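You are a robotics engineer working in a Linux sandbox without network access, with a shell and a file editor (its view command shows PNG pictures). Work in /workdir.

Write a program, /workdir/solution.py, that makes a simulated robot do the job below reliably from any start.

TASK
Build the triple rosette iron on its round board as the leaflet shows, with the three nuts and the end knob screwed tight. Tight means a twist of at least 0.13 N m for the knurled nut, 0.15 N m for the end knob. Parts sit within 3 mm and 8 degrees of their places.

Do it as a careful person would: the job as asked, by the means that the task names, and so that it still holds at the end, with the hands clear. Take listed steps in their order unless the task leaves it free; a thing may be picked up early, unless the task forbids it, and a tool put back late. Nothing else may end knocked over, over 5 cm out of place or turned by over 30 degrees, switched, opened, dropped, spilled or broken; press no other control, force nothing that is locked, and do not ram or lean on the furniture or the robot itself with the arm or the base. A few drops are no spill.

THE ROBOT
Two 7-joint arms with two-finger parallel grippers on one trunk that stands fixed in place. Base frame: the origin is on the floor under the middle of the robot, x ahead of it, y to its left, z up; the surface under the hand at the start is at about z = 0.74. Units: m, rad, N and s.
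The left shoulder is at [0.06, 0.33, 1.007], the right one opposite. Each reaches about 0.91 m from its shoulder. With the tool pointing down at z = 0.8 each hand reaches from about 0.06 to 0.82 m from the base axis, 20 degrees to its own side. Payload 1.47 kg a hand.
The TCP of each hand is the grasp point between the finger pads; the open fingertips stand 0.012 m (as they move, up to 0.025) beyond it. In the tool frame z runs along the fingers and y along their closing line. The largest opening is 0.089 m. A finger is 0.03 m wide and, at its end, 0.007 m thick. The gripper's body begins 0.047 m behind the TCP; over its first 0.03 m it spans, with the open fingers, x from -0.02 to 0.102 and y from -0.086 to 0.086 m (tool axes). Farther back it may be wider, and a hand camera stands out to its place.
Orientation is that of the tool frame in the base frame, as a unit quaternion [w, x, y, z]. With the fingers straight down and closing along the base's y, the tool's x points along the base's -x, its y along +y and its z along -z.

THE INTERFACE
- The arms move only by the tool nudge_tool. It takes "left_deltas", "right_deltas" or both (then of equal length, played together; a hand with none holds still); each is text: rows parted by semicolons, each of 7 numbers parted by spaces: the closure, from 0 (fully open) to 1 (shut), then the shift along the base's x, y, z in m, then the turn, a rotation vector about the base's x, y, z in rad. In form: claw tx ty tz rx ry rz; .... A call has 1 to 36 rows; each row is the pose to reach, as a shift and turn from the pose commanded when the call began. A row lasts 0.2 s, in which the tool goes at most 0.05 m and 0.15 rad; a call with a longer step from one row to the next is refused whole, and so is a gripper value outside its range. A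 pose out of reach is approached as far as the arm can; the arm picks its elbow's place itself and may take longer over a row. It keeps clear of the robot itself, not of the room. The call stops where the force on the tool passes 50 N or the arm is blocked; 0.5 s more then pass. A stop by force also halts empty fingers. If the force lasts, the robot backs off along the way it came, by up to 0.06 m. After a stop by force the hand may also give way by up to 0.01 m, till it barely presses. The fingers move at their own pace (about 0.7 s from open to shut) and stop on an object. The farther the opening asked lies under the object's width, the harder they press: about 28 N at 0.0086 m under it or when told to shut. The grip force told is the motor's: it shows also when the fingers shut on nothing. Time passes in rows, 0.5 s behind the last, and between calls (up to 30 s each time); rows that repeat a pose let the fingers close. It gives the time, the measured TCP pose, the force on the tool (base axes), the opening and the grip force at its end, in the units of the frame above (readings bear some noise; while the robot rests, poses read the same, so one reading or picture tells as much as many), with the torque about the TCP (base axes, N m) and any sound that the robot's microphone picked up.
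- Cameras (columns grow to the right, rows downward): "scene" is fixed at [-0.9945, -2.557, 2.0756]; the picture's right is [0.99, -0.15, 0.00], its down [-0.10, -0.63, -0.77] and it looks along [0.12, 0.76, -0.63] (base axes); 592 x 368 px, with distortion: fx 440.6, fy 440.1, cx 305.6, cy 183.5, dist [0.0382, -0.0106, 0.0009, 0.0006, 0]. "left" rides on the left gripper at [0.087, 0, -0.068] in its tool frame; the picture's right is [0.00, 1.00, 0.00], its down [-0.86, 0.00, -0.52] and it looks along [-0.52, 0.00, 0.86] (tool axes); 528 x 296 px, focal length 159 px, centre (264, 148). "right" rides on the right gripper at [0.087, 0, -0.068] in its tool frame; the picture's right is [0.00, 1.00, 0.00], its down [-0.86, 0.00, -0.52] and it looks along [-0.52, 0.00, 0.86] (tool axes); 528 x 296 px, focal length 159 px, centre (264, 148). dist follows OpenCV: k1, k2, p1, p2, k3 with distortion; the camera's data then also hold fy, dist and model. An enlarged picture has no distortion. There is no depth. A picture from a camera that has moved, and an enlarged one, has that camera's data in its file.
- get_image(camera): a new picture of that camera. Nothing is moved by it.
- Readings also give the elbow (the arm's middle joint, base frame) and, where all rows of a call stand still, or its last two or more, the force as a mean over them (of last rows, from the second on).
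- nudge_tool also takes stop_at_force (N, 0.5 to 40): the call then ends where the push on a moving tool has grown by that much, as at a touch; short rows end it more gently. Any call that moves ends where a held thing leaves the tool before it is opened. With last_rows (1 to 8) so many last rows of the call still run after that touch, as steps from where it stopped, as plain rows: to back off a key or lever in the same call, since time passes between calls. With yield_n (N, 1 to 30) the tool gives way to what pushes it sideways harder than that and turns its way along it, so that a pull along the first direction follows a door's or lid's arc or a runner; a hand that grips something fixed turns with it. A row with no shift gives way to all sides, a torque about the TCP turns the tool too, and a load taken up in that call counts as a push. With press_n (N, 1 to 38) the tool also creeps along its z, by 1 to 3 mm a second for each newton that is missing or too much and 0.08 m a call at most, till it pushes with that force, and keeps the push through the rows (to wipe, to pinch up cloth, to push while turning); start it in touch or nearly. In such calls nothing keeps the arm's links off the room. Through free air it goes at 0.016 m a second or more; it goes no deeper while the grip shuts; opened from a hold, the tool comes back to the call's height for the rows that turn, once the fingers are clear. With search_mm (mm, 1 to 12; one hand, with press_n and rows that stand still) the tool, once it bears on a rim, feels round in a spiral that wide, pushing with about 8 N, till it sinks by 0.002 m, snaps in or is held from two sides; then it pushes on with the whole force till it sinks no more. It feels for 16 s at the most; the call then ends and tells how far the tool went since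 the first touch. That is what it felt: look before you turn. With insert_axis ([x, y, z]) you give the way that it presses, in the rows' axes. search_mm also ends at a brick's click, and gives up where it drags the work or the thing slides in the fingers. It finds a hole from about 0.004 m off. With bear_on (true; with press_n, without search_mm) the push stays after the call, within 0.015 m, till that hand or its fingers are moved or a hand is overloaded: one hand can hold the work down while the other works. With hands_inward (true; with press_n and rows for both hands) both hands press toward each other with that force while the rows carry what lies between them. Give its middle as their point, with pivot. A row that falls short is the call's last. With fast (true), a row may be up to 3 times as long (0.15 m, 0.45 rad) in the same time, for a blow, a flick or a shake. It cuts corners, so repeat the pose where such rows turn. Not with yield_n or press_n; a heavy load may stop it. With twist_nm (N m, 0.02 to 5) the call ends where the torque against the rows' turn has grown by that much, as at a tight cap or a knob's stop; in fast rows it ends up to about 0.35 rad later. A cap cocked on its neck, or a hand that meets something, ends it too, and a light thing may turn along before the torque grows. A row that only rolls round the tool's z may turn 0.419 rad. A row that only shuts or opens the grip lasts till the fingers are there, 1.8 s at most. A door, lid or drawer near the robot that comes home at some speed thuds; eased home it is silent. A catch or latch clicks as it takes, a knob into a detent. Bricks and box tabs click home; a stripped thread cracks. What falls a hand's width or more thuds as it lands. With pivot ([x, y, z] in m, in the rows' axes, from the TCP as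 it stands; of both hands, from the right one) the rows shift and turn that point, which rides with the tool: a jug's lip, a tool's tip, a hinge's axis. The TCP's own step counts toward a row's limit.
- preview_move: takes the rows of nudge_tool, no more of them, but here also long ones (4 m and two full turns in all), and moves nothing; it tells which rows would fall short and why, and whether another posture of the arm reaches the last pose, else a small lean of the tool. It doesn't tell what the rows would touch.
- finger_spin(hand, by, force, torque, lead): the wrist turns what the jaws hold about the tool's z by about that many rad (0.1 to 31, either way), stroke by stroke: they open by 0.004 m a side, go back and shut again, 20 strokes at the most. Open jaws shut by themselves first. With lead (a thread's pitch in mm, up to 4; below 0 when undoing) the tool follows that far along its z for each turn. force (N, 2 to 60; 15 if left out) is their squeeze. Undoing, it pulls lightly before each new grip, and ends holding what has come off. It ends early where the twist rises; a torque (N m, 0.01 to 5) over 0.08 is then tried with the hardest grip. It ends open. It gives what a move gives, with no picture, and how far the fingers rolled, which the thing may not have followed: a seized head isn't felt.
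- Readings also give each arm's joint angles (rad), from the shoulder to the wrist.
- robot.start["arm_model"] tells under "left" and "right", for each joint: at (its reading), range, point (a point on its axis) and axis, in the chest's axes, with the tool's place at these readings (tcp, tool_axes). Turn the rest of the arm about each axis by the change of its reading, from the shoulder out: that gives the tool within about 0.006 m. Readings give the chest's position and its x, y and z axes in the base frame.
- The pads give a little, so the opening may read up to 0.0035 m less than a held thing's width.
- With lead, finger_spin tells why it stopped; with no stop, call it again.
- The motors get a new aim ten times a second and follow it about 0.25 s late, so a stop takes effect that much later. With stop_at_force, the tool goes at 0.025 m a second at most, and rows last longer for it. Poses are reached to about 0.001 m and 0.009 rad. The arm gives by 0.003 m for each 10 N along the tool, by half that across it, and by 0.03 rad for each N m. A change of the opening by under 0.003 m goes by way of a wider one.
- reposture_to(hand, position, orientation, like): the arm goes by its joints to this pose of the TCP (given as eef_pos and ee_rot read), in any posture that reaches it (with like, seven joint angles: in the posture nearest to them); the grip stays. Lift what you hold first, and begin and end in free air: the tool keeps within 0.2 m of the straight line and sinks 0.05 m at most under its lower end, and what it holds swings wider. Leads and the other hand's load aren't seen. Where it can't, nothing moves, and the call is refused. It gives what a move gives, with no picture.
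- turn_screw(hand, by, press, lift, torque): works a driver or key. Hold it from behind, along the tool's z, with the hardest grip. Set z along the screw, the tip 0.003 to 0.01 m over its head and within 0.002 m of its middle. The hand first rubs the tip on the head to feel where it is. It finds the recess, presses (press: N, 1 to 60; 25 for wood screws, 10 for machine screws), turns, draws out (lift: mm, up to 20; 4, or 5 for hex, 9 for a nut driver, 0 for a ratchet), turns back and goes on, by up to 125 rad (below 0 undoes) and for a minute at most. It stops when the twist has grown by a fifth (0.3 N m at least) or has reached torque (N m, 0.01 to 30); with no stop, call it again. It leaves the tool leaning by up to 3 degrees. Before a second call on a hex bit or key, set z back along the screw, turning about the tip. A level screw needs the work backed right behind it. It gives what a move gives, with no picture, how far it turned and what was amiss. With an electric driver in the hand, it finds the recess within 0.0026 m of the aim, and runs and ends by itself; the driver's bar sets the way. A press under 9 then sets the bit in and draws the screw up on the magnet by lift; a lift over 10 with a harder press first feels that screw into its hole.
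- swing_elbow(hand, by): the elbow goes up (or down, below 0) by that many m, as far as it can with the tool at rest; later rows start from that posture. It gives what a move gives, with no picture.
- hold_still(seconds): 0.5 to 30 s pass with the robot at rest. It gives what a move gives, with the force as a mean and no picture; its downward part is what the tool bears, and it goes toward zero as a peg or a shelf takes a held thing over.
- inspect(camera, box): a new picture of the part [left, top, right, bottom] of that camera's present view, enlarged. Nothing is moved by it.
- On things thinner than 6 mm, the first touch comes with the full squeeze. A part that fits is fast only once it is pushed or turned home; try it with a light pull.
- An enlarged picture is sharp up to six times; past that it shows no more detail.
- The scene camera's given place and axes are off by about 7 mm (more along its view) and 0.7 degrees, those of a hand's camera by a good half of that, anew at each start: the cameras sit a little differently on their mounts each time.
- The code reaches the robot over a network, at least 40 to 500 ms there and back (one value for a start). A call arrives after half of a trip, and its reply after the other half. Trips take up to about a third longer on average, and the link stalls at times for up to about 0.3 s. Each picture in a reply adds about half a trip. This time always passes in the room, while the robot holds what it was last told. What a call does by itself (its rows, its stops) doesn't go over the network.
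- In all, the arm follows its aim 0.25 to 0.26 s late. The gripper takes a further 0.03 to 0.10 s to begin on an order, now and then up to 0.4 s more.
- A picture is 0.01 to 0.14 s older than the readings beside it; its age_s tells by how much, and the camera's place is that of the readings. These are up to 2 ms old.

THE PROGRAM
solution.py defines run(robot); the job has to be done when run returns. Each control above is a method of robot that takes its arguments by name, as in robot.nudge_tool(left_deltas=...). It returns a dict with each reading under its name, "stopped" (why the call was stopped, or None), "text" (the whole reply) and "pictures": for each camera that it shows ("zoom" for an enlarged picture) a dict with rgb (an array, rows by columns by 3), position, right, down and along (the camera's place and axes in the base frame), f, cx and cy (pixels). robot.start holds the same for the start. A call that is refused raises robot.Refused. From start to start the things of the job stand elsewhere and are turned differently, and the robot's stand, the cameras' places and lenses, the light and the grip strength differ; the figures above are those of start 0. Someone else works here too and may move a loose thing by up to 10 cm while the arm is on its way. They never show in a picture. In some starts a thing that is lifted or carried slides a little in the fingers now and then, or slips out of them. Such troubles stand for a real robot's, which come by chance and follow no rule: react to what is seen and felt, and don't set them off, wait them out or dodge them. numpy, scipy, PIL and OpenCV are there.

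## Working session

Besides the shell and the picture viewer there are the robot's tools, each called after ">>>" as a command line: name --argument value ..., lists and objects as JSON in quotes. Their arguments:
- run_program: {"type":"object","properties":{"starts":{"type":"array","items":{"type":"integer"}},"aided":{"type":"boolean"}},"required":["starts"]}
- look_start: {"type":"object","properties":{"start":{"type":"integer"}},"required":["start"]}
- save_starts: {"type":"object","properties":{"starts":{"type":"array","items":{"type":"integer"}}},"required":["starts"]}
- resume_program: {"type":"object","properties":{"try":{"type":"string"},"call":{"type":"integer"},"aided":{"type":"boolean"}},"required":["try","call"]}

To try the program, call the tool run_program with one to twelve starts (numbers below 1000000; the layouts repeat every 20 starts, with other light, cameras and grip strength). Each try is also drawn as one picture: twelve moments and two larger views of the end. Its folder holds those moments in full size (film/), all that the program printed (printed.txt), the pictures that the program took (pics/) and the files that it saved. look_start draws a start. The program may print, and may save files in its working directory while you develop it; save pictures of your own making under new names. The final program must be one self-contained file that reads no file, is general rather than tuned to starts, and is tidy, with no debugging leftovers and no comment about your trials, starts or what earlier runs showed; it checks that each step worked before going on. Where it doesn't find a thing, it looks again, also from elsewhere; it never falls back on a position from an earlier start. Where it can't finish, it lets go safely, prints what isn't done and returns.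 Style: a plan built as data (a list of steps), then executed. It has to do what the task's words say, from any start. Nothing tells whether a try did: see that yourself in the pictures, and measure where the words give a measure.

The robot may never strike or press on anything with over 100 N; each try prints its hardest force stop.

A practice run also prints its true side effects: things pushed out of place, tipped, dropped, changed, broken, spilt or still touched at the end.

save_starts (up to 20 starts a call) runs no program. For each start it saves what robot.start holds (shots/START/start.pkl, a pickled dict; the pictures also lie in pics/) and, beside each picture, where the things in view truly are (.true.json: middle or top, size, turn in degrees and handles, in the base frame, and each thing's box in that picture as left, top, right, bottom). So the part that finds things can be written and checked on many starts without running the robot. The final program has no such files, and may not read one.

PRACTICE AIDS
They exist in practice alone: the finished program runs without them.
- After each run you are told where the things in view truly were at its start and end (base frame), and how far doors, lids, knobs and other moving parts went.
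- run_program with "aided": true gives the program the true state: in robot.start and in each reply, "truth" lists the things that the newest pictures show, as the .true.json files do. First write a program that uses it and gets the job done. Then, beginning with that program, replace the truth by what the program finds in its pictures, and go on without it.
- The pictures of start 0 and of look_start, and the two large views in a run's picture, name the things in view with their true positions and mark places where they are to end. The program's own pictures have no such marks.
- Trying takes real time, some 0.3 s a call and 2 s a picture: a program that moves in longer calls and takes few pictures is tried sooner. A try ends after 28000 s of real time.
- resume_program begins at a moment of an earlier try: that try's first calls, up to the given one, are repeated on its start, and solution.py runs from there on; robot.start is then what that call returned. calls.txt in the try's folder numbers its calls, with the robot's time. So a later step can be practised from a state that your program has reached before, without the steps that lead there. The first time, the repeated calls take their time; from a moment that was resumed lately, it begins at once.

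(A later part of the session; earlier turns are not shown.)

>>> run_program --starts '[431,434,435,436,437,438,439,440,441,442,443,444]'

```text
start 431: the program ran to its end; ended at 1429 s after 538 calls; force stops 0; side effects: none; picture: runs/040_start431/film.png
truly, at the start (base frame, m): rosette board middle [0.496, -0.022, 0.754], turned -80.0 degrees; heart batter mould middle [0.289, 0.092, 0.759], turned -167.0 degrees; flower batter mould middle [0.676, 0.273, 0.759], turned -76.0 degrees; clover batter mould middle [0.389, 0.21, 0.759], turned -99.0 degrees; three-armed stem middle [0.502, -0.237, 0.812], turned -92.0 degrees; heat guard middle [0.382, -0.288, 0.747], turned 157.0 degrees; wooden grip middle [0.361, -0.186, 0.78], turned -164.0 degrees; knurled nut middle [0.571, 0.241, 0.747], turned -27.0 degrees; knurled nut middle [0.331, -0.118, 0.747], turned 55.0 degrees; knurled nut middle [0.347, -0.359, 0.747], turned -30.0 degrees; end knob middle [0.559, -0.41, 0.75], turned -154.0 degrees; piston rod middle [0.455, -0.458, 0.798], turned 90.0 degrees; pump spring middle [0.535, -0.46, 0.762], turned 90.0 degrees; pump lid middle [0.435, -0.58, 0.751], turned -90.0 degrees; pump body middle [0.545, -0.58, 0.806], turned -90.0 degrees; guide bush middle [0.32, -0.64, 0.751], turned 90.0 degrees
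truly, at the end (base frame, m): rosette board middle [0.497, -0.022, 0.754], turned -81.0 degrees; heart batter mould middle [0.547, -0.013, 0.78], turned -76.0 degrees; flower batter mould middle [0.463, 0.02, 0.78], turned -81.0 degrees; clover batter mould middle [0.479, -0.071, 0.78], turned -80.0 degrees; three-armed stem middle [0.509, -0.019, 0.857], turned -80.0 degrees; heat guard middle [0.498, -0.021, 0.834], turned 152.0 degrees; wooden grip middle [0.497, -0.021, 0.881], turned -155.0 degrees; knurled nut middle [0.55, -0.013, 0.796], turned -167.0 degrees; knurled nut middle [0.479, -0.071, 0.796], turned 17.0 degrees; knurled nut middle [0.463, 0.02, 0.796], turned -52.0 degrees; end knob middle [0.497, -0.021, 0.931], turned 175.0 degrees; docker frame middle [0.5, 0.624, 0.842], turned -90.0 degrees; wheel spacer middle [0.375, 0.52, 0.745], turned 134.0 degrees; piston rod middle [0.455, -0.458, 0.798], turned 90.0 degrees; wheel spacer middle [0.375, 0.58, 0.745], turned 123.0 degrees; thumb nut middle [0.43, 0.455, 0.75], turned 90.0 degrees
done: find the parts
done: calibrate the hand cameras on the board
done: set the heart mould in its outline
done: set the flower mould in its outline
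done: set the clover mould in its outline
done: set the stem over the three studs
screw a nut tight on the heart mould's stud: the nut is not where it was
done: screw a nut tight on the heart mould's stud
done: screw a nut tight on the flower mould's stud
done: screw a nut tight on the clover mould's stud
done: tighten the heart mould's nut again if it was disturbed
done: tighten the flower mould's nut again if it was disturbed
done: tighten the clover mould's nut again if it was disturbed
done: slide the heat guard down the rod
done: slide the wooden grip down the rod
done: screw the end knob tight on the rod

start 434: the program ran to its end; ended at 1727 s after 746 calls; force stops 0; side effects: none; picture: runs/040_start434/film.png
truly, at the start (base frame, m): rosette board middle [0.523, -0.025, 0.754], turned -74.0 degrees; heart batter mould middle [0.34, 0.196, 0.759], turned 127.0 degrees; flower batter mould middle [0.553, 0.172, 0.759], turned -172.0 degrees; clover batter mould middle [0.465, 0.197, 0.759], turned 37.0 degrees; three-armed stem middle [0.614, -0.263, 0.812], turned -59.0 degrees; heat guard middle [0.399, -0.195, 0.747], turned -100.0 degrees; wooden grip middle [0.488, -0.191, 0.78], turned -65.0 degrees; knurled nut middle [0.308, -0.024, 0.747], turned -162.0 degrees; knurled nut middle [0.348, 0.049, 0.747], turned -116.0 degrees; knurled nut middle [0.405, -0.295, 0.747], turned 77.0 degrees; end knob middle [0.327, -0.354, 0.75], turned -56.0 degrees; piston rod middle [0.455, -0.458, 0.798], turned 90.0 degrees; pump spring middle [0.535, -0.46, 0.762], turned 90.0 degrees
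truly, at the end (base frame, m): rosette board middle [0.523, -0.025, 0.754], turned -74.0 degrees; heart batter mould middle [0.573, -0.01, 0.78], turned -73.0 degrees; flower batter mould middle [0.486, 0.012, 0.78], turned 165.0 degrees; clover batter mould middle [0.511, -0.077, 0.78], turned 19.0 degrees; three-armed stem middle [0.536, -0.021, 0.857], turned -73.0 degrees; heat guard middle [0.525, -0.024, 0.834], turned -57.0 degrees; wooden grip middle [0.525, -0.025, 0.881], turned -41.0 degrees; knurled nut middle [0.486, 0.012, 0.796], turned -123.0 degrees; knurled nut middle [0.576, -0.009, 0.796], turned 155.0 degrees; knurled nut middle [0.511, -0.077, 0.796], turned 118.0 degrees; end knob middle [0.525, -0.024, 0.931], turned 175.0 degrees; docker frame middle [0.5, 0.624, 0.842], turned -90.0 degrees; wheel spacer middle [0.375, 0.52, 0.745], turned 134.0 degrees; piston rod middle [0.455, -0.458, 0.798], turned 90.0 degrees; wheel spacer middle [0.375, 0.58, 0.745], turned 123.0 degrees; thumb nut middle [0.43, 0.455, 0.75], turned 90.0 degrees
done: find the parts
done: calibrate the hand cameras on the board
done: set the heart mould in its outline
done: set the flower mould in its outline
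set the clover mould in its outline: the clover mould is not where it was
done: set the clover mould in its outline
done: set the stem over the three studs
done: screw a nut tight on the heart mould's stud
done: screw a nut tight on the flower mould's stud
done: screw a nut tight on the clover mould's stud
done: tighten the heart mould's nut again if it was disturbed
done: tighten the flower mould's nut again if it was disturbed
done: tighten the clover mould's nut again if it was disturbed
done: slide the heat guard down the rod
done: slide the wooden grip down the rod
screw the end knob tight on the rod: the end knob is not where it was
done: screw the end knob tight on the rod

start 435: the program ran to its end; ended at 1506 s after 525 calls; force stops 0; side effects: none; picture: runs/040_start435/film.png
truly, at the start (base frame, m): rosette board middle [0.466, -0.087, 0.754], turned -72.0 degrees; heart batter mould middle [0.269, -0.012, 0.759], turned -80.0 degrees; flower batter mould middle [0.343, 0.095, 0.759], turned 122.0 degrees; clover batter mould middle [0.506, 0.173, 0.759], turned -48.0 degrees; three-armed stem middle [0.485, -0.355, 0.812], turned -172.0 degrees; heat guard middle [0.389, -0.256, 0.747], turned -5.0 degrees; wooden grip middle [0.362, -0.411, 0.78], turned 86.0 degrees; knurled nut middle [0.416, 0.117, 0.747], turned -113.0 degrees; knurled nut middle [0.308, -0.153, 0.747], turned 95.0 degrees; knurled nut middle [0.263, -0.102, 0.747], turned 48.0 degrees; end knob middle [0.297, -0.399, 0.75], turned 59.0 degrees; piston rod middle [0.405, -0.508, 0.798], turned 90.0 degrees; pump spring middle [0.485, -0.51, 0.762], turned 90.0 degrees; pump body middle [0.495, -0.63, 0.806], turned -90.0 degrees; pump lid middle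 [0.385, -0.63, 0.751], turned -90.0 degrees; rosette iron leaflet middle [0.751, -0.066, 0.873], turned -94.0 degrees
truly, at the end (base frame, m): rosette board middle [0.466, -0.086, 0.754], turned -73.0 degrees; heart batter mould middle [0.515, -0.071, 0.78], turned -70.0 degrees; flower batter mould middle [0.428, -0.048, 0.78], turned 106.0 degrees; clover batter mould middle [0.453, -0.137, 0.78], turned -72.0 degrees; three-armed stem middle [0.463, -0.097, 0.857], turned 167.0 degrees; heat guard middle [0.466, -0.085, 0.834], turned 11.0 degrees; wooden grip middle [0.466, -0.084, 0.881], turned 140.0 degrees; knurled nut middle [0.518, -0.069, 0.796], turned 144.0 degrees; knurled nut middle [0.428, -0.048, 0.796], turned 31.0 degrees; end knob middle [0.466, -0.085, 0.931], turned 109.0 degrees; docker frame middle [0.45, 0.574, 0.842], turned -90.0 degrees; piston rod middle [0.405, -0.508, 0.798], turned 90.0 degrees; thumb nut middle [0.38, 0.405, 0.75], turned 90.0 degrees; pump spring middle [0.485, -0.51, 0.762], turned 90.0 degrees; pump lid middle [0.385, -0.63, 0.751], turned -90.0 degrees; end bush middle [0.45, 0.405, 0.745], turned 101.0 degrees
done: find the parts
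done: calibrate the hand cameras on the board
done: set the heart mould in its outline
done: set the flower mould in its outline
done: set the clover mould in its outline
done: set the stem over the three studs
done: screw a nut tight on the heart mould's stud
done: screw a nut tight on the flower mould's stud
done: screw a nut tight on the clover mould's stud
done: tighten the heart mould's nut again if it was disturbed
done: tighten the flower mould's nut again if it was disturbed
done: tighten the clover mould's nut again if it was disturbed
done: slide the heat guard down the rod
done: slide the wooden grip down the rod
done: screw the end knob tight on the rod

start 436: the program ran to its end; ended at 1345 s after 523 calls; force stops 0; side effects: none; picture: runs/040_start436/film.png
truly, at the start (base frame, m): rosette board middle [0.494, -0.126, 0.754], turned -83.0 degrees; heart batter mould middle [0.385, 0.039, 0.759], turned -91.0 degrees; flower batter mould middle [0.642, 0.15, 0.759], turned 98.0 degrees; clover batter mould middle [0.559, 0.076, 0.759], turned -90.0 degrees; three-armed stem middle [0.558, -0.342, 0.812], turned -79.0 degrees; heat guard middle [0.309, -0.251, 0.747], turned -81.0 degrees; wooden grip middle [0.426, -0.282, 0.78], turned -58.0 degrees; knurled nut middle [0.317, -0.075, 0.747], turned 87.0 degrees; knurled nut middle [0.296, -0.142, 0.747], turned 62.0 degrees; knurled nut middle [0.304, -0.357, 0.747], turned 54.0 degrees; end knob middle [0.414, -0.347, 0.75], turned -100.0 degrees; piston rod middle [0.455, -0.558, 0.798], turned 90.0 degrees; pump spring middle [0.535, -0.56, 0.762], turned 90.0 degrees; pump lid middle [0.435, -0.68, 0.751], turned -90.0 degrees; rosette iron leaflet middle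 [0.809, -0.167, 0.873], turned -89.0 degrees; pump body middle [0.545, -0.68, 0.806], turned -90.0 degrees
truly, at the end (base frame, m): rosette board middle [0.494, -0.126, 0.754], turned -84.0 degrees; heart batter mould middle [0.546, -0.122, 0.78], turned -80.0 degrees; flower batter mould middle [0.464, -0.083, 0.78], turned 95.0 degrees; clover batter mould middle [0.473, -0.176, 0.78], turned -82.0 degrees; three-armed stem middle [0.507, -0.125, 0.857], turned -84.0 degrees; heat guard middle [0.496, -0.126, 0.834], turned 28.0 degrees; wooden grip middle [0.496, -0.126, 0.881], turned -37.0 degrees; knurled nut middle [0.549, -0.121, 0.796], turned 3.0 degrees; knurled nut middle [0.464, -0.083, 0.796], turned 94.0 degrees; knurled nut middle [0.473, -0.176, 0.796], turned 44.0 degrees; end knob middle [0.495, -0.126, 0.931], turned -47.0 degrees; docker frame middle [0.5, 0.524, 0.842], turned -90.0 degrees; wheel spacer middle [0.375, 0.48, 0.745], turned 123.0 degrees; wheel spacer middle [0.375, 0.54, 0.745], turned 112.0 degrees; wheel spacer middle [0.375, 0.42, 0.745], turned 134.0 degrees; piston rod middle [0.455, -0.558, 0.798], turned 90.0 degrees
done: find the parts
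done: calibrate the hand cameras on the board
done: set the heart mould in its outline
done: set the flower mould in its outline
done: set the clover mould in its outline
done: set the stem over the three studs
done: screw a nut tight on the heart mould's stud
done: screw a nut tight on the flower mould's stud
done: screw a nut tight on the clover mould's stud
done: tighten the heart mould's nut again if it was disturbed
done: tighten the flower mould's nut again if it was disturbed
done: tighten the clover mould's nut again if it was disturbed
done: slide the heat guard down the rod
done: slide the wooden grip down the rod
done: screw the end knob tight on the rod

start 437: the program ran to its end; ended at 1475 s after 566 calls; force stops 0; side effects: none; picture: runs/040_start437/film.png
truly, at the start (base frame, m): rosette board middle [0.545, -0.074, 0.754], turned -79.0 degrees; heart batter mould middle [0.548, 0.104, 0.759], turned -84.0 degrees; flower batter mould middle [0.492, 0.206, 0.759], turned -87.0 degrees; clover batter mould middle [0.645, 0.188, 0.759], turned 99.0 degrees; three-armed stem middle [0.637, -0.316, 0.812], turned -102.0 degrees; heat guard middle [0.461, -0.26, 0.747], turned -112.0 degrees; wooden grip middle [0.417, -0.335, 0.78], turned 64.0 degrees; knurled nut middle [0.372, 0.067, 0.747], turned 96.0 degrees; knurled nut middle [0.336, -0.081, 0.747], turned 34.0 degrees; knurled nut middle [0.33, -0.316, 0.747], turned 2.0 degrees; end knob middle [0.581, -0.446, 0.75], turned -34.0 degrees; piston rod middle [0.505, -0.508, 0.798], turned 90.0 degrees; pump spring middle [0.585, -0.51, 0.762], turned 90.0 degrees; pump lid middle [0.485, -0.63, 0.751], turned -90.0 degrees; pump body middle [0.595, -0.63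, 0.806], turned -90.0 degrees; guide bush middle [0.37, -0.69, 0.751], turned 90.0 degrees
truly, at the end (base frame, m): rosette board middle [0.546, -0.074, 0.754], turned -80.0 degrees; heart batter mould middle [0.597, -0.065, 0.78], turned -78.0 degrees; flower batter mould middle [0.513, -0.033, 0.78], turned -141.0 degrees; clover batter mould middle [0.529, -0.124, 0.78], turned 102.0 degrees; three-armed stem middle [0.559, -0.072, 0.857], turned -80.0 degrees; heat guard middle [0.548, -0.074, 0.834], turned -87.0 degrees; wooden grip middle [0.548, -0.074, 0.881], turned 97.0 degrees; knurled nut middle [0.6, -0.065, 0.796], turned 2.0 degrees; knurled nut middle [0.513, -0.033, 0.796], turned 70.0 degrees; knurled nut middle [0.529, -0.124, 0.796], turned 102.0 degrees; end knob middle [0.547, -0.074, 0.931], turned -112.0 degrees; docker frame middle [0.55, 0.574, 0.842], turned -90.0 degrees; wheel spacer middle [0.425, 0.47, 0.745], turned 134.0 degrees; wheel spacer middle [0.425, 0.53, 0.745], turned 123.0 degrees; wheel spacer middle [0.425, 0.59, 0.745], turned 112.0 degrees; piston rod middle [0.505, -0.508, 0.798], turned 90.0 degrees
done: find the parts
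done: calibrate the hand cameras on the board
done: set the heart mould in its outline
done: set the flower mould in its outline
done: set the clover mould in its outline
done: set the stem over the three studs
done: screw a nut tight on the heart mould's stud
done: screw a nut tight on the flower mould's stud
done: screw a nut tight on the clover mould's stud
done: tighten the heart mould's nut again if it was disturbed
done: tighten the flower mould's nut again if it was disturbed
done: tighten the clover mould's nut again if it was disturbed
done: slide the heat guard down the rod
done: slide the wooden grip down the rod
done: screw the end knob tight on the rod

start 438: the program ran to its end; ended at 1452 s after 563 calls; force stops 0; side effects: none; picture: runs/040_start438/film.png
truly, at the start (base frame, m): rosette board middle [0.614, -0.053, 0.754], turned 177.0 degrees; heart batter mould middle [0.712, 0.18, 0.759], turned -130.0 degrees; flower batter mould middle [0.617, 0.149, 0.759], turned -51.0 degrees; clover batter mould middle [0.446, 0.004, 0.759], turned -66.0 degrees; three-armed stem middle [0.643, -0.262, 0.812], turned -156.0 degrees; heat guard middle [0.515, -0.352, 0.747], turned -131.0 degrees; wooden grip middle [0.499, -0.274, 0.78], turned 72.0 degrees; knurled nut middle [0.392, 0.107, 0.747], turned 55.0 degrees; knurled nut middle [0.467, -0.067, 0.747], turned 93.0 degrees; knurled nut middle [0.526, -0.201, 0.747], turned -85.0 degrees; end knob middle [0.418, -0.208, 0.75], turned -151.0 degrees; thumb nut middle [0.53, 0.405, 0.75], turned 90.0 degrees; piston rod middle [0.555, -0.508, 0.798], turned 90.0 degrees; end bush middle [0.6, 0.405, 0.745], turned 101.0 degrees
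truly, at the end (base frame, m): rosette board middle [0.615, -0.053, 0.754], turned 176.0 degrees; heart batter mould middle [0.612, -0.104, 0.78], turned 176.0 degrees; flower batter mould middle [0.664, -0.031, 0.78], turned -66.0 degrees; clover batter mould middle [0.571, -0.023, 0.78], turned -93.0 degrees; three-armed stem middle [0.614, -0.065, 0.857], turned 176.0 degrees; heat guard middle [0.616, -0.053, 0.834], turned -136.0 degrees; wooden grip middle [0.616, -0.054, 0.881], turned 95.0 degrees; knurled nut middle [0.664, -0.031, 0.796], turned -44.0 degrees; knurled nut middle [0.612, -0.107, 0.796], turned 116.0 degrees; knurled nut middle [0.571, -0.023, 0.796], turned -117.0 degrees; end knob middle [0.615, -0.053, 0.931], turned -110.0 degrees; wheel spacer middle [0.475, 0.47, 0.745], turned 134.0 degrees; wheel spacer middle [0.475, 0.53, 0.745], turned 123.0 degrees; docker frame middle [0.6, 0.574, 0.842], turned -90.0 degrees; wheel spacer middle [0.475, 0.59, 0.745], turned 112.0 degrees; piston rod middle [0.555, -0.508, 0.798], turned 90.0 degrees
done: find the parts
done: calibrate the hand cameras on the board
done: set the heart mould in its outline
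done: set the flower mould in its outline
done: set the clover mould in its outline
done: set the stem over the three studs
done: screw a nut tight on the heart mould's stud
done: screw a nut tight on the flower mould's stud
done: screw a nut tight on the clover mould's stud
done: tighten the heart mould's nut again if it was disturbed
done: tighten the flower mould's nut again if it was disturbed
done: tighten the clover mould's nut again if it was disturbed
done: slide the heat guard down the rod
done: slide the wooden grip down the rod
done: screw the end knob tight on the rod

start 439: the program ran to its end; ended at 1505 s after 525 calls; force stops 0; side effects: none; picture: runs/040_start439/film.png
truly, at the start (base frame, m): rosette board middle [0.612, -0.051, 0.754], turned 164.0 degrees; heart batter mould middle [0.382, 0.035, 0.759], turned 78.0 degrees; flower batter mould middle [0.604, 0.224, 0.759], turned -5.0 degrees; clover batter mould middle [0.727, 0.144, 0.759], turned -115.0 degrees; three-armed stem middle [0.473, -0.306, 0.812], turned -94.0 degrees; heat guard middle [0.409, -0.466, 0.747], turned 179.0 degrees; wooden grip middle [0.735, -0.319, 0.78], turned 96.0 degrees; knurled nut middle [0.474, 0.103, 0.747], turned 75.0 degrees; knurled nut middle [0.453, -0.112, 0.747], turned -166.0 degrees; knurled nut middle [0.434, -0.162, 0.747], turned -151.0 degrees; end knob middle [0.628, -0.377, 0.75], turned 92.0 degrees; piston rod middle [0.555, -0.508, 0.798], turned 90.0 degrees; pump spring middle [0.635, -0.51, 0.762], turned 90.0 degrees; pump lid middle [0.535, -0.63, 0.751], turned -90.0 degrees; thumb nut middle [0.53, 0.405, 0.75], turned 90.0 degrees
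truly, at the end (base frame, m): rosette board middle [0.613, -0.05, 0.754], turned 164.0 degrees; heart batter mould middle [0.599, -0.099, 0.78], turned 167.0 degrees; flower batter mould middle [0.666, -0.037, 0.78], turned -16.0 degrees; clover batter mould middle [0.577, -0.012, 0.78], turned -14.0 degrees; three-armed stem middle [0.625, -0.048, 0.857], turned -77.0 degrees; heat guard middle [0.614, -0.051, 0.834], turned -96.0 degrees; wooden grip middle [0.614, -0.051, 0.881], turned 151.0 degrees; knurled nut middle [0.598, -0.102, 0.796], turned 78.0 degrees; knurled nut middle [0.577, -0.012, 0.796], turned -179.0 degrees; knurled nut middle [0.666, -0.037, 0.796], turned -6.0 degrees; end knob middle [0.613, -0.051, 0.931], turned 179.0 degrees; wheel spacer middle [0.475, 0.47, 0.745], turned 134.0 degrees; wheel spacer middle [0.475, 0.53, 0.745], turned 123.0 degrees; docker frame middle [0.6, 0.574, 0.842], turned -90.0 degrees; wheel spacer middle [0.475, 0.59, 0.745], turned 112.0 degrees; piston rod middle [0.555, -0.508, 0.798], turned 90.0 degrees
done: find the parts
done: calibrate the hand cameras on the board
done: set the heart mould in its outline
done: set the flower mould in its outline
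done: set the clover mould in its outline
done: set the stem over the three studs
done: screw a nut tight on the heart mould's stud
screw a nut tight on the flower mould's stud: the nut is not where it was
done: screw a nut tight on the flower mould's stud
done: screw a nut tight on the clover mould's stud
done: tighten the heart mould's nut again if it was disturbed
done: tighten the flower mould's nut again if it was disturbed
done: tighten the clover mould's nut again if it was disturbed
done: slide the heat guard down the rod
done: slide the wooden grip down the rod
done: screw the end knob tight on the rod

start 440: the program ran to its end; ended at 1422 s after 551 calls; force stops 0; side effects: none; picture: runs/040_start440/film.png
truly, at the start (base frame, m): rosette board middle [0.582, 0.015, 0.754], turned -92.0 degrees; heart batter mould middle [0.614, 0.228, 0.759], turned 84.0 degrees; flower batter mould middle [0.561, 0.31, 0.759], turned -113.0 degrees; clover batter mould middle [0.491, 0.181, 0.759], turned 151.0 degrees; three-armed stem middle [0.62, -0.174, 0.812], turned -102.0 degrees; heat guard middle [0.625, -0.334, 0.747], turned 54.0 degrees; wooden grip middle [0.409, -0.039, 0.78], turned 14.0 degrees; knurled nut middle [0.599, 0.151, 0.747], turned 21.0 degrees; knurled nut middle [0.411, 0.037, 0.747], turned 20.0 degrees; knurled nut middle [0.483, -0.294, 0.747], turned 3.0 degrees; end knob middle [0.433, -0.241, 0.75], turned -153.0 degrees; piston rod middle [0.555, -0.408, 0.798], turned 90.0 degrees; pump spring middle [0.635, -0.41, 0.762], turned 90.0 degrees
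truly, at the end (base frame, m): rosette board middle [0.583, 0.015, 0.754], turned -92.0 degrees; heart batter mould middle [0.635, 0.012, 0.78], turned -92.0 degrees; flower batter mould middle [0.559, 0.062, 0.78], turned -152.0 degrees; clover batter mould middle [0.555, -0.032, 0.78], turned 178.0 degrees; three-armed stem middle [0.596, 0.013, 0.857], turned -92.0 degrees; heat guard middle [0.585, 0.014, 0.834], turned -159.0 degrees; wooden grip middle [0.584, 0.013, 0.881], turned 27.0 degrees; knurled nut middle [0.555, -0.032, 0.796], turned 135.0 degrees; knurled nut middle [0.559, 0.062, 0.796], turned 31.0 degrees; knurled nut middle [0.638, 0.012, 0.796], turned 142.0 degrees; end knob middle [0.584, 0.014, 0.931], turned -123.0 degrees; guide bush middle [0.42, -0.59, 0.751], turned 90.0 degrees; wheel spacer middle [0.475, 0.57, 0.745], turned 134.0 degrees; thumb nut middle [0.53, 0.505, 0.75], turned 90.0 degrees; wheel spacer middle [0.475, 0.63, 0.745], turned 123.0 degrees; pump lid middle [0.535, -0.53, 0.751], turned -90.0 degrees
done: find the parts
done: calibrate the hand cameras on the board
done: set the heart mould in its outline
done: set the flower mould in its outline
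done: set the clover mould in its outline
done: set the stem over the three studs
done: screw a nut tight on the heart mould's stud
done: screw a nut tight on the flower mould's stud
done: screw a nut tight on the clover mould's stud
done: tighten the heart mould's nut again if it was disturbed
done: tighten the flower mould's nut again if it was disturbed
done: tighten the clover mould's nut again if it was disturbed
done: slide the heat guard down the rod
done: slide the wooden grip down the rod
done: screw the end knob tight on the rod

start 441: the program ran to its end; ended at 1372 s after 583 calls; force stops 0; side effects: none; picture: runs/040_start441/film.png
truly, at the start (base frame, m): rosette board middle [0.615, -0.171, 0.754], turned 37.0 degrees; heart batter mould middle [0.707, 0.019, 0.759], turned -91.0 degrees; flower batter mould middle [0.479, 0.071, 0.759], turned 172.0 degrees; clover batter mould middle [0.685, 0.149, 0.759], turned 71.0 degrees; three-armed stem middle [0.753, -0.451, 0.812], turned 100.0 degrees; heat guard middle [0.513, -0.392, 0.747], turned -178.0 degrees; wooden grip middle [0.442, -0.34, 0.78], turned 100.0 degrees; knurled nut middle [0.566, 0.131, 0.747], turned -21.0 degrees; knurled nut middle [0.44, -0.138, 0.747], turned 62.0 degrees; knurled nut middle [0.654, -0.436, 0.747], turned 84.0 degrees; end knob middle [0.606, -0.401, 0.75], turned 10.0 degrees; piston rod middle [0.605, -0.558, 0.798], turned 90.0 degrees; pump spring middle [0.685, -0.56, 0.762], turned 90.0 degrees
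truly, at the end (base frame, m): rosette board middle [0.615, -0.171, 0.754], turned 36.0 degrees; heart batter mould middle [0.585, -0.131, 0.78], turned 33.0 degrees; flower batter mould middle [0.594, -0.22, 0.78], turned 159.0 degrees; clover batter mould middle [0.669, -0.166, 0.78], turned 35.0 degrees; three-armed stem middle [0.61, -0.182, 0.857], turned 156.0 degrees; heat guard middle [0.616, -0.172, 0.834], turned 158.0 degrees; wooden grip middle [0.616, -0.172, 0.881], turned 121.0 degrees; knurled nut middle [0.669, -0.166, 0.796], turned 83.0 degrees; knurled nut middle [0.583, -0.128, 0.796], turned 4.0 degrees; knurled nut middle [0.594, -0.22, 0.796], turned 135.0 degrees; end knob middle [0.615, -0.171, 0.931], turned 61.0 degrees; wheel spacer middle [0.525, 0.48, 0.745], turned 123.0 degrees; wheel spacer middle [0.525, 0.42, 0.745], turned 134.0 degrees; wheel spacer middle [0.525, 0.54, 0.745], turned 112.0 degrees
done: find the parts
done: calibrate the hand cameras on the board
done: set the heart mould in its outline
done: set the flower mould in its outline
done: set the clover mould in its outline
done: set the stem over the three studs
done: screw a nut tight on the heart mould's stud
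done: screw a nut tight on the flower mould's stud
done: screw a nut tight on the clover mould's stud
done: tighten the heart mould's nut again if it was disturbed
done: tighten the flower mould's nut again if it was disturbed
done: tighten the clover mould's nut again if it was disturbed
done: slide the heat guard down the rod
done: slide the wooden grip down the rod
done: screw the end knob tight on the rod

start 442: the program ran to its end; ended at 1350 s after 532 calls; force stops 0; side effects: none; picture: runs/040_start442/film.png
truly, at the start (base frame, m): rosette board middle [0.541, -0.019, 0.754], turned -84.0 degrees; heart batter mould middle [0.339, 0.149, 0.759], turned -79.0 degrees; flower batter mould middle [0.448, 0.144, 0.759], turned -43.0 degrees; clover batter mould middle [0.461, 0.268, 0.759], turned -24.0 degrees; three-armed stem middle [0.593, -0.217, 0.812], turned -78.0 degrees; heat guard middle [0.362, -0.192, 0.747], turned -81.0 degrees; wooden grip middle [0.584, -0.385, 0.78], turned -134.0 degrees; knurled nut middle [0.382, -0.041, 0.747], turned 96.0 degrees; knurled nut middle [0.477, -0.164, 0.747], turned -37.0 degrees; end knob middle [0.408, -0.391, 0.75], turned 178.0 degrees; piston rod middle [0.455, -0.458, 0.798], turned 90.0 degrees; pump spring middle [0.535, -0.46, 0.762], turned 90.0 degrees; pump body middle [0.545, -0.58, 0.806], turned -90.0 degrees; pump lid middle [0.435, -0.58, 0.751], turned -90.0 degrees; rosette iron leaflet middle [0.783, -0.097, 0.873], turned -90.0 degrees; guide bush middle [0.32, -0.64, 0.751], turned 90.0 degrees
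truly, at the end (base frame, m): rosette board middle [0.541, -0.019, 0.754], turned -85.0 degrees; heart batter mould middle [0.593, -0.014, 0.78], turned -83.0 degrees; flower batter mould middle [0.512, 0.026, 0.78], turned -24.0 degrees; clover batter mould middle [0.52, -0.066, 0.78], turned -84.0 degrees; three-armed stem middle [0.555, -0.017, 0.857], turned -84.0 degrees; heat guard middle [0.543, -0.018, 0.834], turned -46.0 degrees; wooden grip middle [0.543, -0.018, 0.881], turned -112.0 degrees; knurled nut middle [0.596, -0.014, 0.796], turned -4.0 degrees; knurled nut middle [0.52, -0.066, 0.796], turned -18.0 degrees; end knob middle [0.543, -0.018, 0.931], turned -150.0 degrees; piston rod middle [0.455, -0.458, 0.798], turned 90.0 degrees; thumb nut middle [0.43, 0.455, 0.75], turned 90.0 degrees; guide bush middle [0.32, -0.64, 0.751], turned 90.0 degrees; pump lid middle [0.435, -0.58, 0.751], turned -90.0 degrees; end bush middle [0.5, 0.455, 0.745], turned 101.0 degrees; pump spring middle [0.535, -0.46, 0.762], turned 90.0 degrees
done: find the parts
done: calibrate the hand cameras on the board
done: set the heart mould in its outline
done: set the flower mould in its outline
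done: set the clover mould in its outline
done: set the stem over the three studs
done: screw a nut tight on the heart mould's stud
done: screw a nut tight on the flower mould's stud
done: screw a nut tight on the clover mould's stud
done: tighten the heart mould's nut again if it was disturbed
done: tighten the flower mould's nut again if it was disturbed
done: tighten the clover mould's nut again if it was disturbed
done: slide the heat guard down the rod
done: slide the wooden grip down the rod
done: screw the end knob tight on the rod

start 443: the program ran to its end; ended at 1522 s after 557 calls; force stops 0; side effects: none; picture: runs/040_start443/film.png
truly, at the start (base frame, m): rosette board middle [0.604, -0.023, 0.754], turned 103.0 degrees; heart batter mould middle [0.509, 0.234, 0.759], turned -109.0 degrees; flower batter mould middle [0.619, 0.248, 0.759], turned 115.0 degrees; clover batter mould middle [0.782, 0.182, 0.759], turned -69.0 degrees; three-armed stem middle [0.53, -0.351, 0.812], turned -90.0 degrees; heat guard middle [0.413, -0.055, 0.747], turned -50.0 degrees; wooden grip middle [0.508, -0.23, 0.78], turned 82.0 degrees; knurled nut middle [0.429, 0.206, 0.747], turned -18.0 degrees; knurled nut middle [0.427, 0.097, 0.747], turned 12.0 degrees; knurled nut middle [0.597, -0.255, 0.747], turned -70.0 degrees; end knob middle [0.699, -0.233, 0.75], turned -57.0 degrees; piston rod middle [0.555, -0.458, 0.798], turned 90.0 degrees; pump spring middle [0.635, -0.46, 0.762], turned 90.0 degrees; pump lid middle [0.535, -0.58, 0.751], turned -90.0 degrees; pump body middle [0.645, -0.58, 0.806], turned -90.0 degrees; rosette iron leaflet middle [0.849, -0.113, 0.873], turned -92.0 degrees
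truly, at the end (base frame, m): rosette board middle [0.604, -0.022, 0.754], turned 103.0 degrees; heart batter mould middle [0.556, -0.034, 0.78], turned 105.0 degrees; flower batter mould middle [0.642, -0.061, 0.78], turned 102.0 degrees; clover batter mould middle [0.621, 0.029, 0.78], turned -78.0 degrees; three-armed stem middle [0.608, -0.01, 0.857], turned -17.0 degrees; heat guard middle [0.605, -0.022, 0.834], turned -8.0 degrees; wooden grip middle [0.605, -0.022, 0.881], turned 112.0 degrees; knurled nut middle [0.621, 0.029, 0.796], turned -84.0 degrees; knurled nut middle [0.642, -0.061, 0.796], turned 66.0 degrees; knurled nut middle [0.553, -0.034, 0.796], turned -42.0 degrees; end knob middle [0.605, -0.022, 0.931], turned -117.0 degrees; wheel spacer middle [0.475, 0.52, 0.745], turned 134.0 degrees; guide bush middle [0.42, -0.64, 0.751], turned 90.0 degrees; wheel spacer middle [0.475, 0.58, 0.745], turned 123.0 degrees; docker frame middle [0.6, 0.624, 0.842], turned -90.0 degrees; thumb nut middle [0.53, 0.455, 0.75], turned 90.0 degrees
done: find the parts
done: calibrate the hand cameras on the board
done: set the heart mould in its outline
done: set the flower mould in its outline
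done: set the clover mould in its outline
done: set the stem over the three studs
done: screw a nut tight on the heart mould's stud
done: screw a nut tight on the flower mould's stud
done: screw a nut tight on the clover mould's stud
done: tighten the heart mould's nut again if it was disturbed
done: tighten the flower mould's nut again if it was disturbed
done: tighten the clover mould's nut again if it was disturbed
done: slide the heat guard down the rod
done: slide the wooden grip down the rod
done: screw the end knob tight on the rod

start 444: the program ran to its end; ended at 1981 s after 756 calls; force stops 0; side effects: none; picture: runs/040_start444/film.png
truly, at the start (base frame, m): rosette board middle [0.545, 0.104, 0.754], turned -97.0 degrees; heart batter mould middle [0.7, 0.344, 0.759], turned -38.0 degrees; flower batter mould middle [0.435, 0.32, 0.759], turned 28.0 degrees; clover batter mould middle [0.56, 0.307, 0.759], turned 104.0 degrees; three-armed stem middle [0.623, -0.091, 0.812], turned 24.0 degrees; heat guard middle [0.414, -0.35, 0.747], turned -25.0 degrees; wooden grip middle [0.392, -0.038, 0.78], turned -107.0 degrees; knurled nut middle [0.336, 0.054, 0.747], turned -107.0 degrees; knurled nut middle [0.363, 0.132, 0.747], turned 119.0 degrees; knurled nut middle [0.452, -0.065, 0.747], turned 51.0 degrees; end knob middle [0.481, -0.29, 0.75], turned -166.0 degrees; piston rod middle [0.505, -0.358, 0.798], turned 90.0 degrees; pump spring middle [0.585, -0.36, 0.762], turned 90.0 degrees; thumb nut middle [0.48, 0.555, 0.75], turned 90.0 degrees; rosette iron leaflet middle [0.832, -0.002, 0.873], turned -88.0 degrees; end bush middle [0.55, 0.555, 0.745], turned 101.0 degrees
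truly, at the end (base frame, m): rosette board middle [0.544, 0.106, 0.754], turned -97.0 degrees; heart batter mould middle [0.595, 0.1, 0.78], turned -100.0 degrees; flower batter mould middle [0.523, 0.154, 0.78], turned 23.0 degrees; clover batter mould middle [0.512, 0.062, 0.78], turned 81.0 degrees; three-armed stem middle [0.54, 0.116, 0.857], turned 23.0 degrees; wooden grip middle [0.545, 0.104, 0.881], turned -95.0 degrees; knurled nut middle [0.512, 0.062, 0.796], turned 75.0 degrees; knurled nut middle [0.523, 0.154, 0.796], turned 56.0 degrees; end knob middle [0.545, 0.104, 0.931], turned -155.0 degrees; guide bush middle [0.37, -0.54, 0.751], turned 90.0 degrees; pump lid middle [0.485, -0.48, 0.751], turned -90.0 degrees; wheel spacer middle [0.425, 0.62, 0.745], turned 134.0 degrees; thumb nut middle [0.48, 0.555, 0.75], turned 90.0 degrees; piston rod middle [0.505, -0.358, 0.798], turned 90.0 degrees; docker frame middle [0.55, 0.724, 0.842], turned -90.0 degrees
done: find the parts
done: calibrate the hand cameras on the board
done: set the heart mould in its outline
done: set the flower mould in its outline
done: set the clover mould in its outline
done: set the stem over the three studs
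done: screw a nut tight on the heart mould's stud
done: screw a nut tight on the flower mould's stud
done: screw a nut tight on the clover mould's stud
done: tighten the heart mould's nut again if it was disturbed
done: tighten the flower mould's nut again if it was disturbed
done: tighten the clover mould's nut again if it was disturbed
slide the heat guard down the rod: the heat guard is not where it was
done: slide the heat guard down the rod
done: slide the wooden grip down the rod
done: screw the end knob tight on the rod
```

```bash
cd /workdir; cmp solution.py dev/solution_039.py && echo same; ls runs | tail -30; ls runs/040_start444 runs/040_start444/film; for d in runs/040_*; do echo "== $d"; grep -v '^done:' $d/printed.txt | cut -c1-400; done
```

```text
same
037_start416
037_start417
037_start418
037_start419
037_start420
037_start421
037_start422
037_start423
038_start424
038_start425
038_start426
038_start427
038_start428
038_start429
038_start430
038_start431
038_start432
038_start433
040_start431
040_start434
040_start435
040_start436
040_start437
040_start438
040_start439
040_start440
040_start441
040_start442
040_start443
040_start444
runs/040_start444:
calls.txt
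film
film.png
pics
printed.txt
solution.py

runs/040_start444/film:
00_0s.png
01_72s.png
02_121s.png
03_194s.png
04_309s.png
05_441s.png
06_680s.png
07_895s.png
08_1107s.png
09_1362s.png
10_1611s.png
11_1981s.png
== runs/040_start431
screw a nut tight on the heart mould's stud: the nut is not where it was
== runs/040_start434
set the clover mould in its outline: the clover mould is not where it was
screw the end knob tight on the rod: the end knob is not where it was
== runs/040_start435
== runs/040_start436
== runs/040_start437
== runs/040_start438
== runs/040_start439
screw a nut tight on the flower mould's stud: the nut is not where it was
== runs/040_start440
== runs/040_start441
== runs/040_start442
== runs/040_start443
== runs/040_start444
slide the heat guard down the rod: the heat guard is not where it was
```

View /workdir/runs/040_start444/film.png

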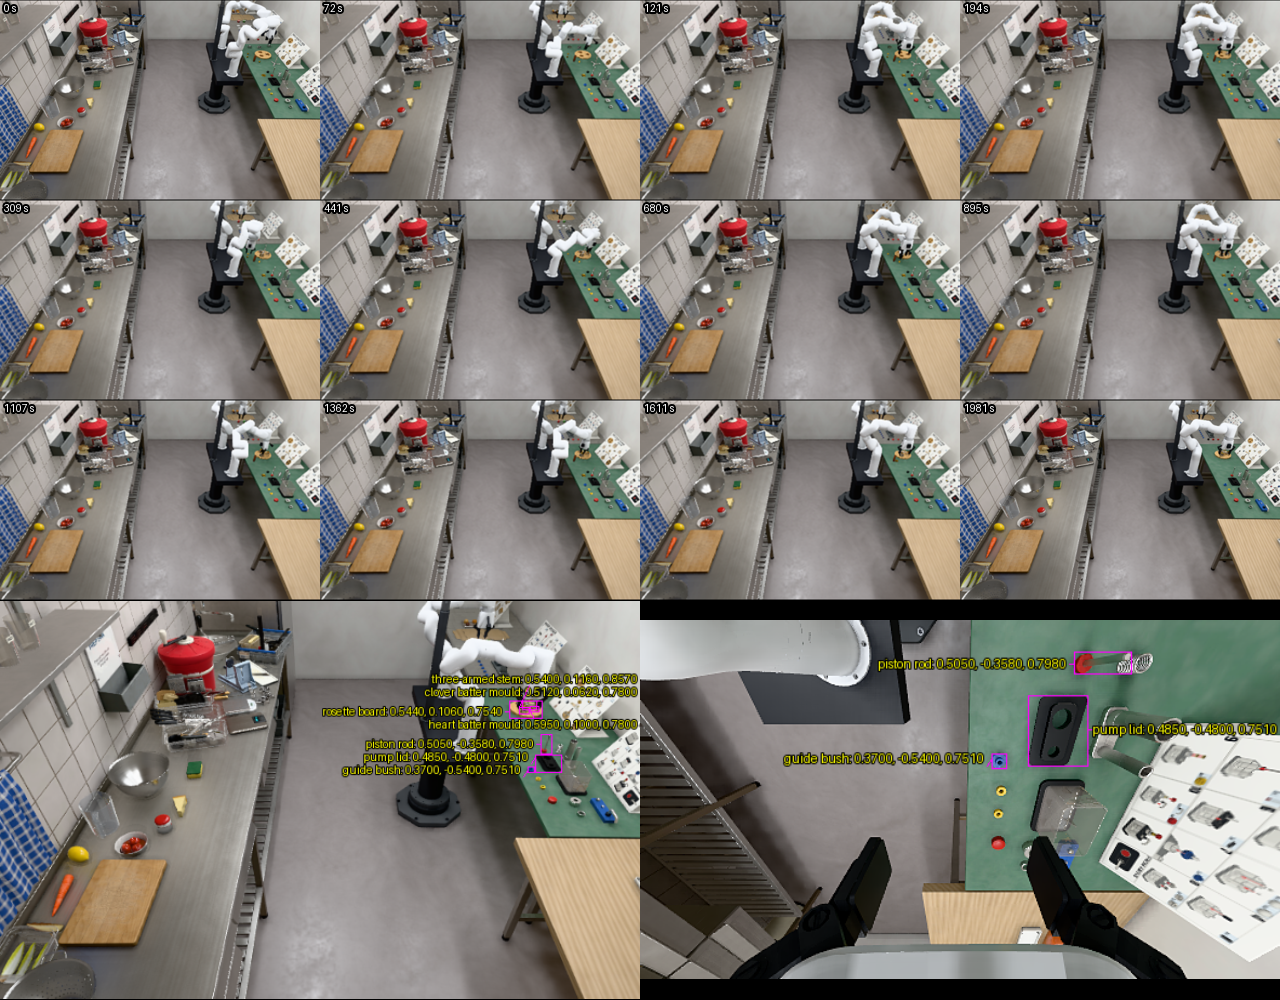

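```bash
cd /workdir; ls runs/040_start444/pics | wc -l; ls runs/040_start444/pics | tail -12; head -c 900 runs/040_start444/calls.txt; echo; tail -8 runs/040_start444/calls.txt | cut -c1-220; cat runs/040_start444/pics/$(ls runs/040_start444/pics | grep json | tail -1) | head -c 600
```

```text
410
777_zoom.json
777_zoom.png
782_zoom.json
782_zoom.png
785_zoom.json
785_zoom.png
786_zoom.json
786_zoom.png
792_zoom.json
792_zoom.png
818_zoom.json
818_zoom.png
1 2.5 s nudge_tool
2 4.2 s nudge_tool
3 8.6 s nudge_tool
4 10.7 s swing_elbow
5 13.2 s nudge_tool
6 17.8 s reposture_to
7 22.0 s nudge_tool
8 22.4 s inspect
9 23.1 s inspect
10 26.1 s nudge_tool
11 26.6 s inspect
12 27.2 s inspect
13 30.4 s nudge_tool
14 30.8 s inspect
15 31.5 s inspect
16 34.7 s nudge_tool
17 39.3 s nudge_tool
18 39.8 s inspect
19 40.5 s inspect
20 43.5 s nudge_tool
21 43.9 s inspect
22 44.6 s inspect
23 47.7 s nudge_tool
24 48.1 s inspect
25 48.8 s inspect
26 51.4 s nudge_tool
27 51.9 s inspect
28 52.6 s inspect
29 72.1 s nudge_tool
30 72.5 s inspect
31 75.5 s nudge_tool
32 76.0 s inspect
33 79.9 s nudge_tool
34 80.3 s inspect
35 83.4 s nudge_tool
36 83.9 s inspect
37 87.7 s nudge_tool
38 88.1 s inspect
39 91.0 s nudge_tool
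40 91.4 s inspect
41 98.5 s nudge_tool
42 100.0 s swing_elbow
43 105.5 s nudge_tool
44 105.9 s inspect
45 108.9 s nudge_tool
46 109.3 s inspect
47 
749 1962.4 s nudge_tool
750 1966.0 s nudge_tool
751 1969.6 s nudge_tool
752 1971.5 s nudge_tool
753 1973.5 s nudge_tool
754 1975.2 s nudge_tool
755 1975.7 s inspect
756 1981.0 s nudge_tool
{"position": [0.6239, 0.0702, 1.0395], "right": [-0.3952, -0.9186, -0.0008], "down": [-0.786, 0.3377, 0.5178], "along": [-0.4754, 0.2053, -0.8555], "f": 846.3, "cx": 261.3, "cy": 28.0, "age_s": 0.032}
```

```bash
cd /workdir/dev; cat > z1.py <<'E'
import sys,glob,cv2,numpy as np
d=sys.argv[1]; fs=sorted(glob.glob(f'/workdir/runs/{d}/pics/*_zoom.png'),key=lambda f:int(f.split('/')[-1].split('_')[0]))
a,b=int(sys.argv[2]),int(sys.argv[3]); step=int(sys.argv[4]) if len(sys.argv)>4 else 1
cols=int(sys.argv[5]) if len(sys.argv)>5 else 6
w=1500//cols; h=w*296//528
ims=[]
for f in (fs[a:b] if b else fs[a:])[::step]:
    im=cv2.resize(cv2.imread(f),(w,h),interpolation=cv2.INTER_AREA); cv2.putText(im,f.split('/')[-1][:-9],(3,14),0,0.5,(0,255,255),1); ims.append(im)
while len(ims)%cols: ims.append(0*ims[0])
cv2.imwrite('t.png',np.vstack([np.hstack(ims[i:i+cols]) for i in range(0,len(ims),cols)]))
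E
python z1.py 040_start444 -48 0
```

```text
(no output)
```

View /workdir/dev/t.png

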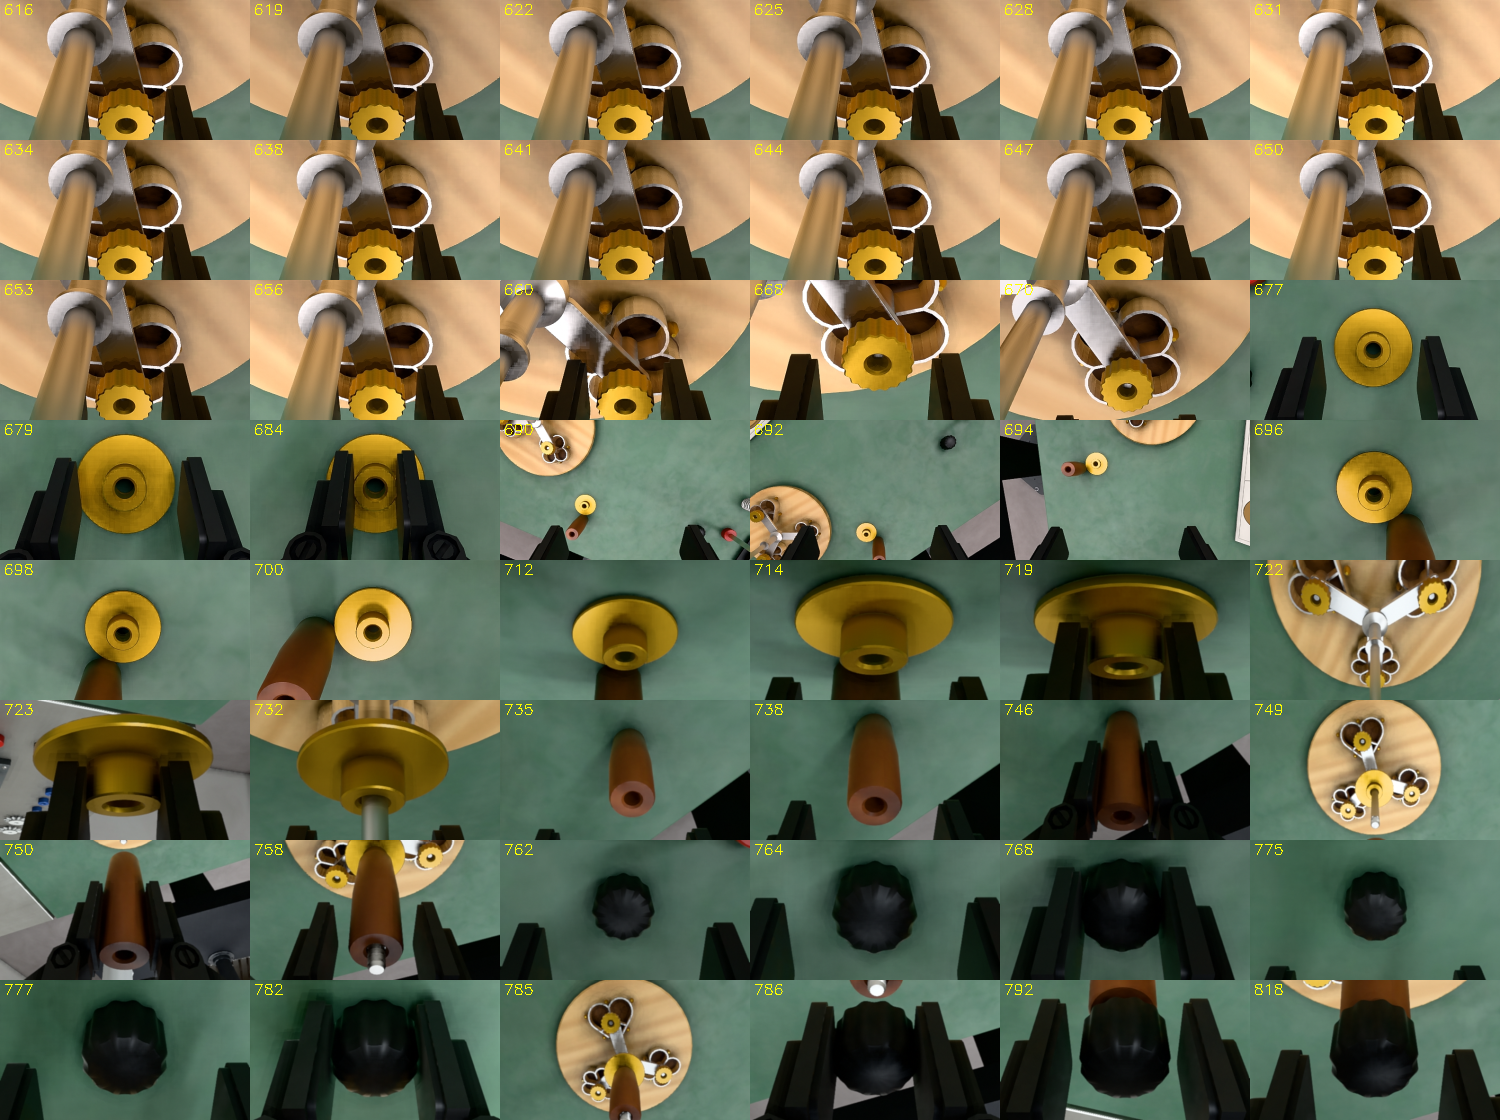

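```bash
cd /workdir/dev; cat > z2.py <<'E'
import sys,glob,cv2,numpy as np
ims=[]
for d in sorted(glob.glob(f'/workdir/runs/{sys.argv[1]}_*')):
    fs=sorted(glob.glob(f'{d}/pics/*_zoom.png'),key=lambda f:int(f.split('/')[-1].split('_')[0]))
    for k in (-4,-1):
        im=cv2.imread(fs[k])[:,114:414]; im=cv2.resize(im,(250,247),interpolation=cv2.INTER_AREA); cv2.putText(im,d[-3:],(3,14),0,0.5,(0,255,255),1); ims.append(im)
cols=6
while len(ims)%cols: ims.append(0*ims[0])
cv2.imwrite('t.png',np.vstack([np.hstack(ims[i:i+cols]) for i in range(0,len(ims),cols)]))
E
python z2.py 040; cp t.png t2.png; python z1.py 040_start444 -125 -33 3 6
```

```text
(no output)
```

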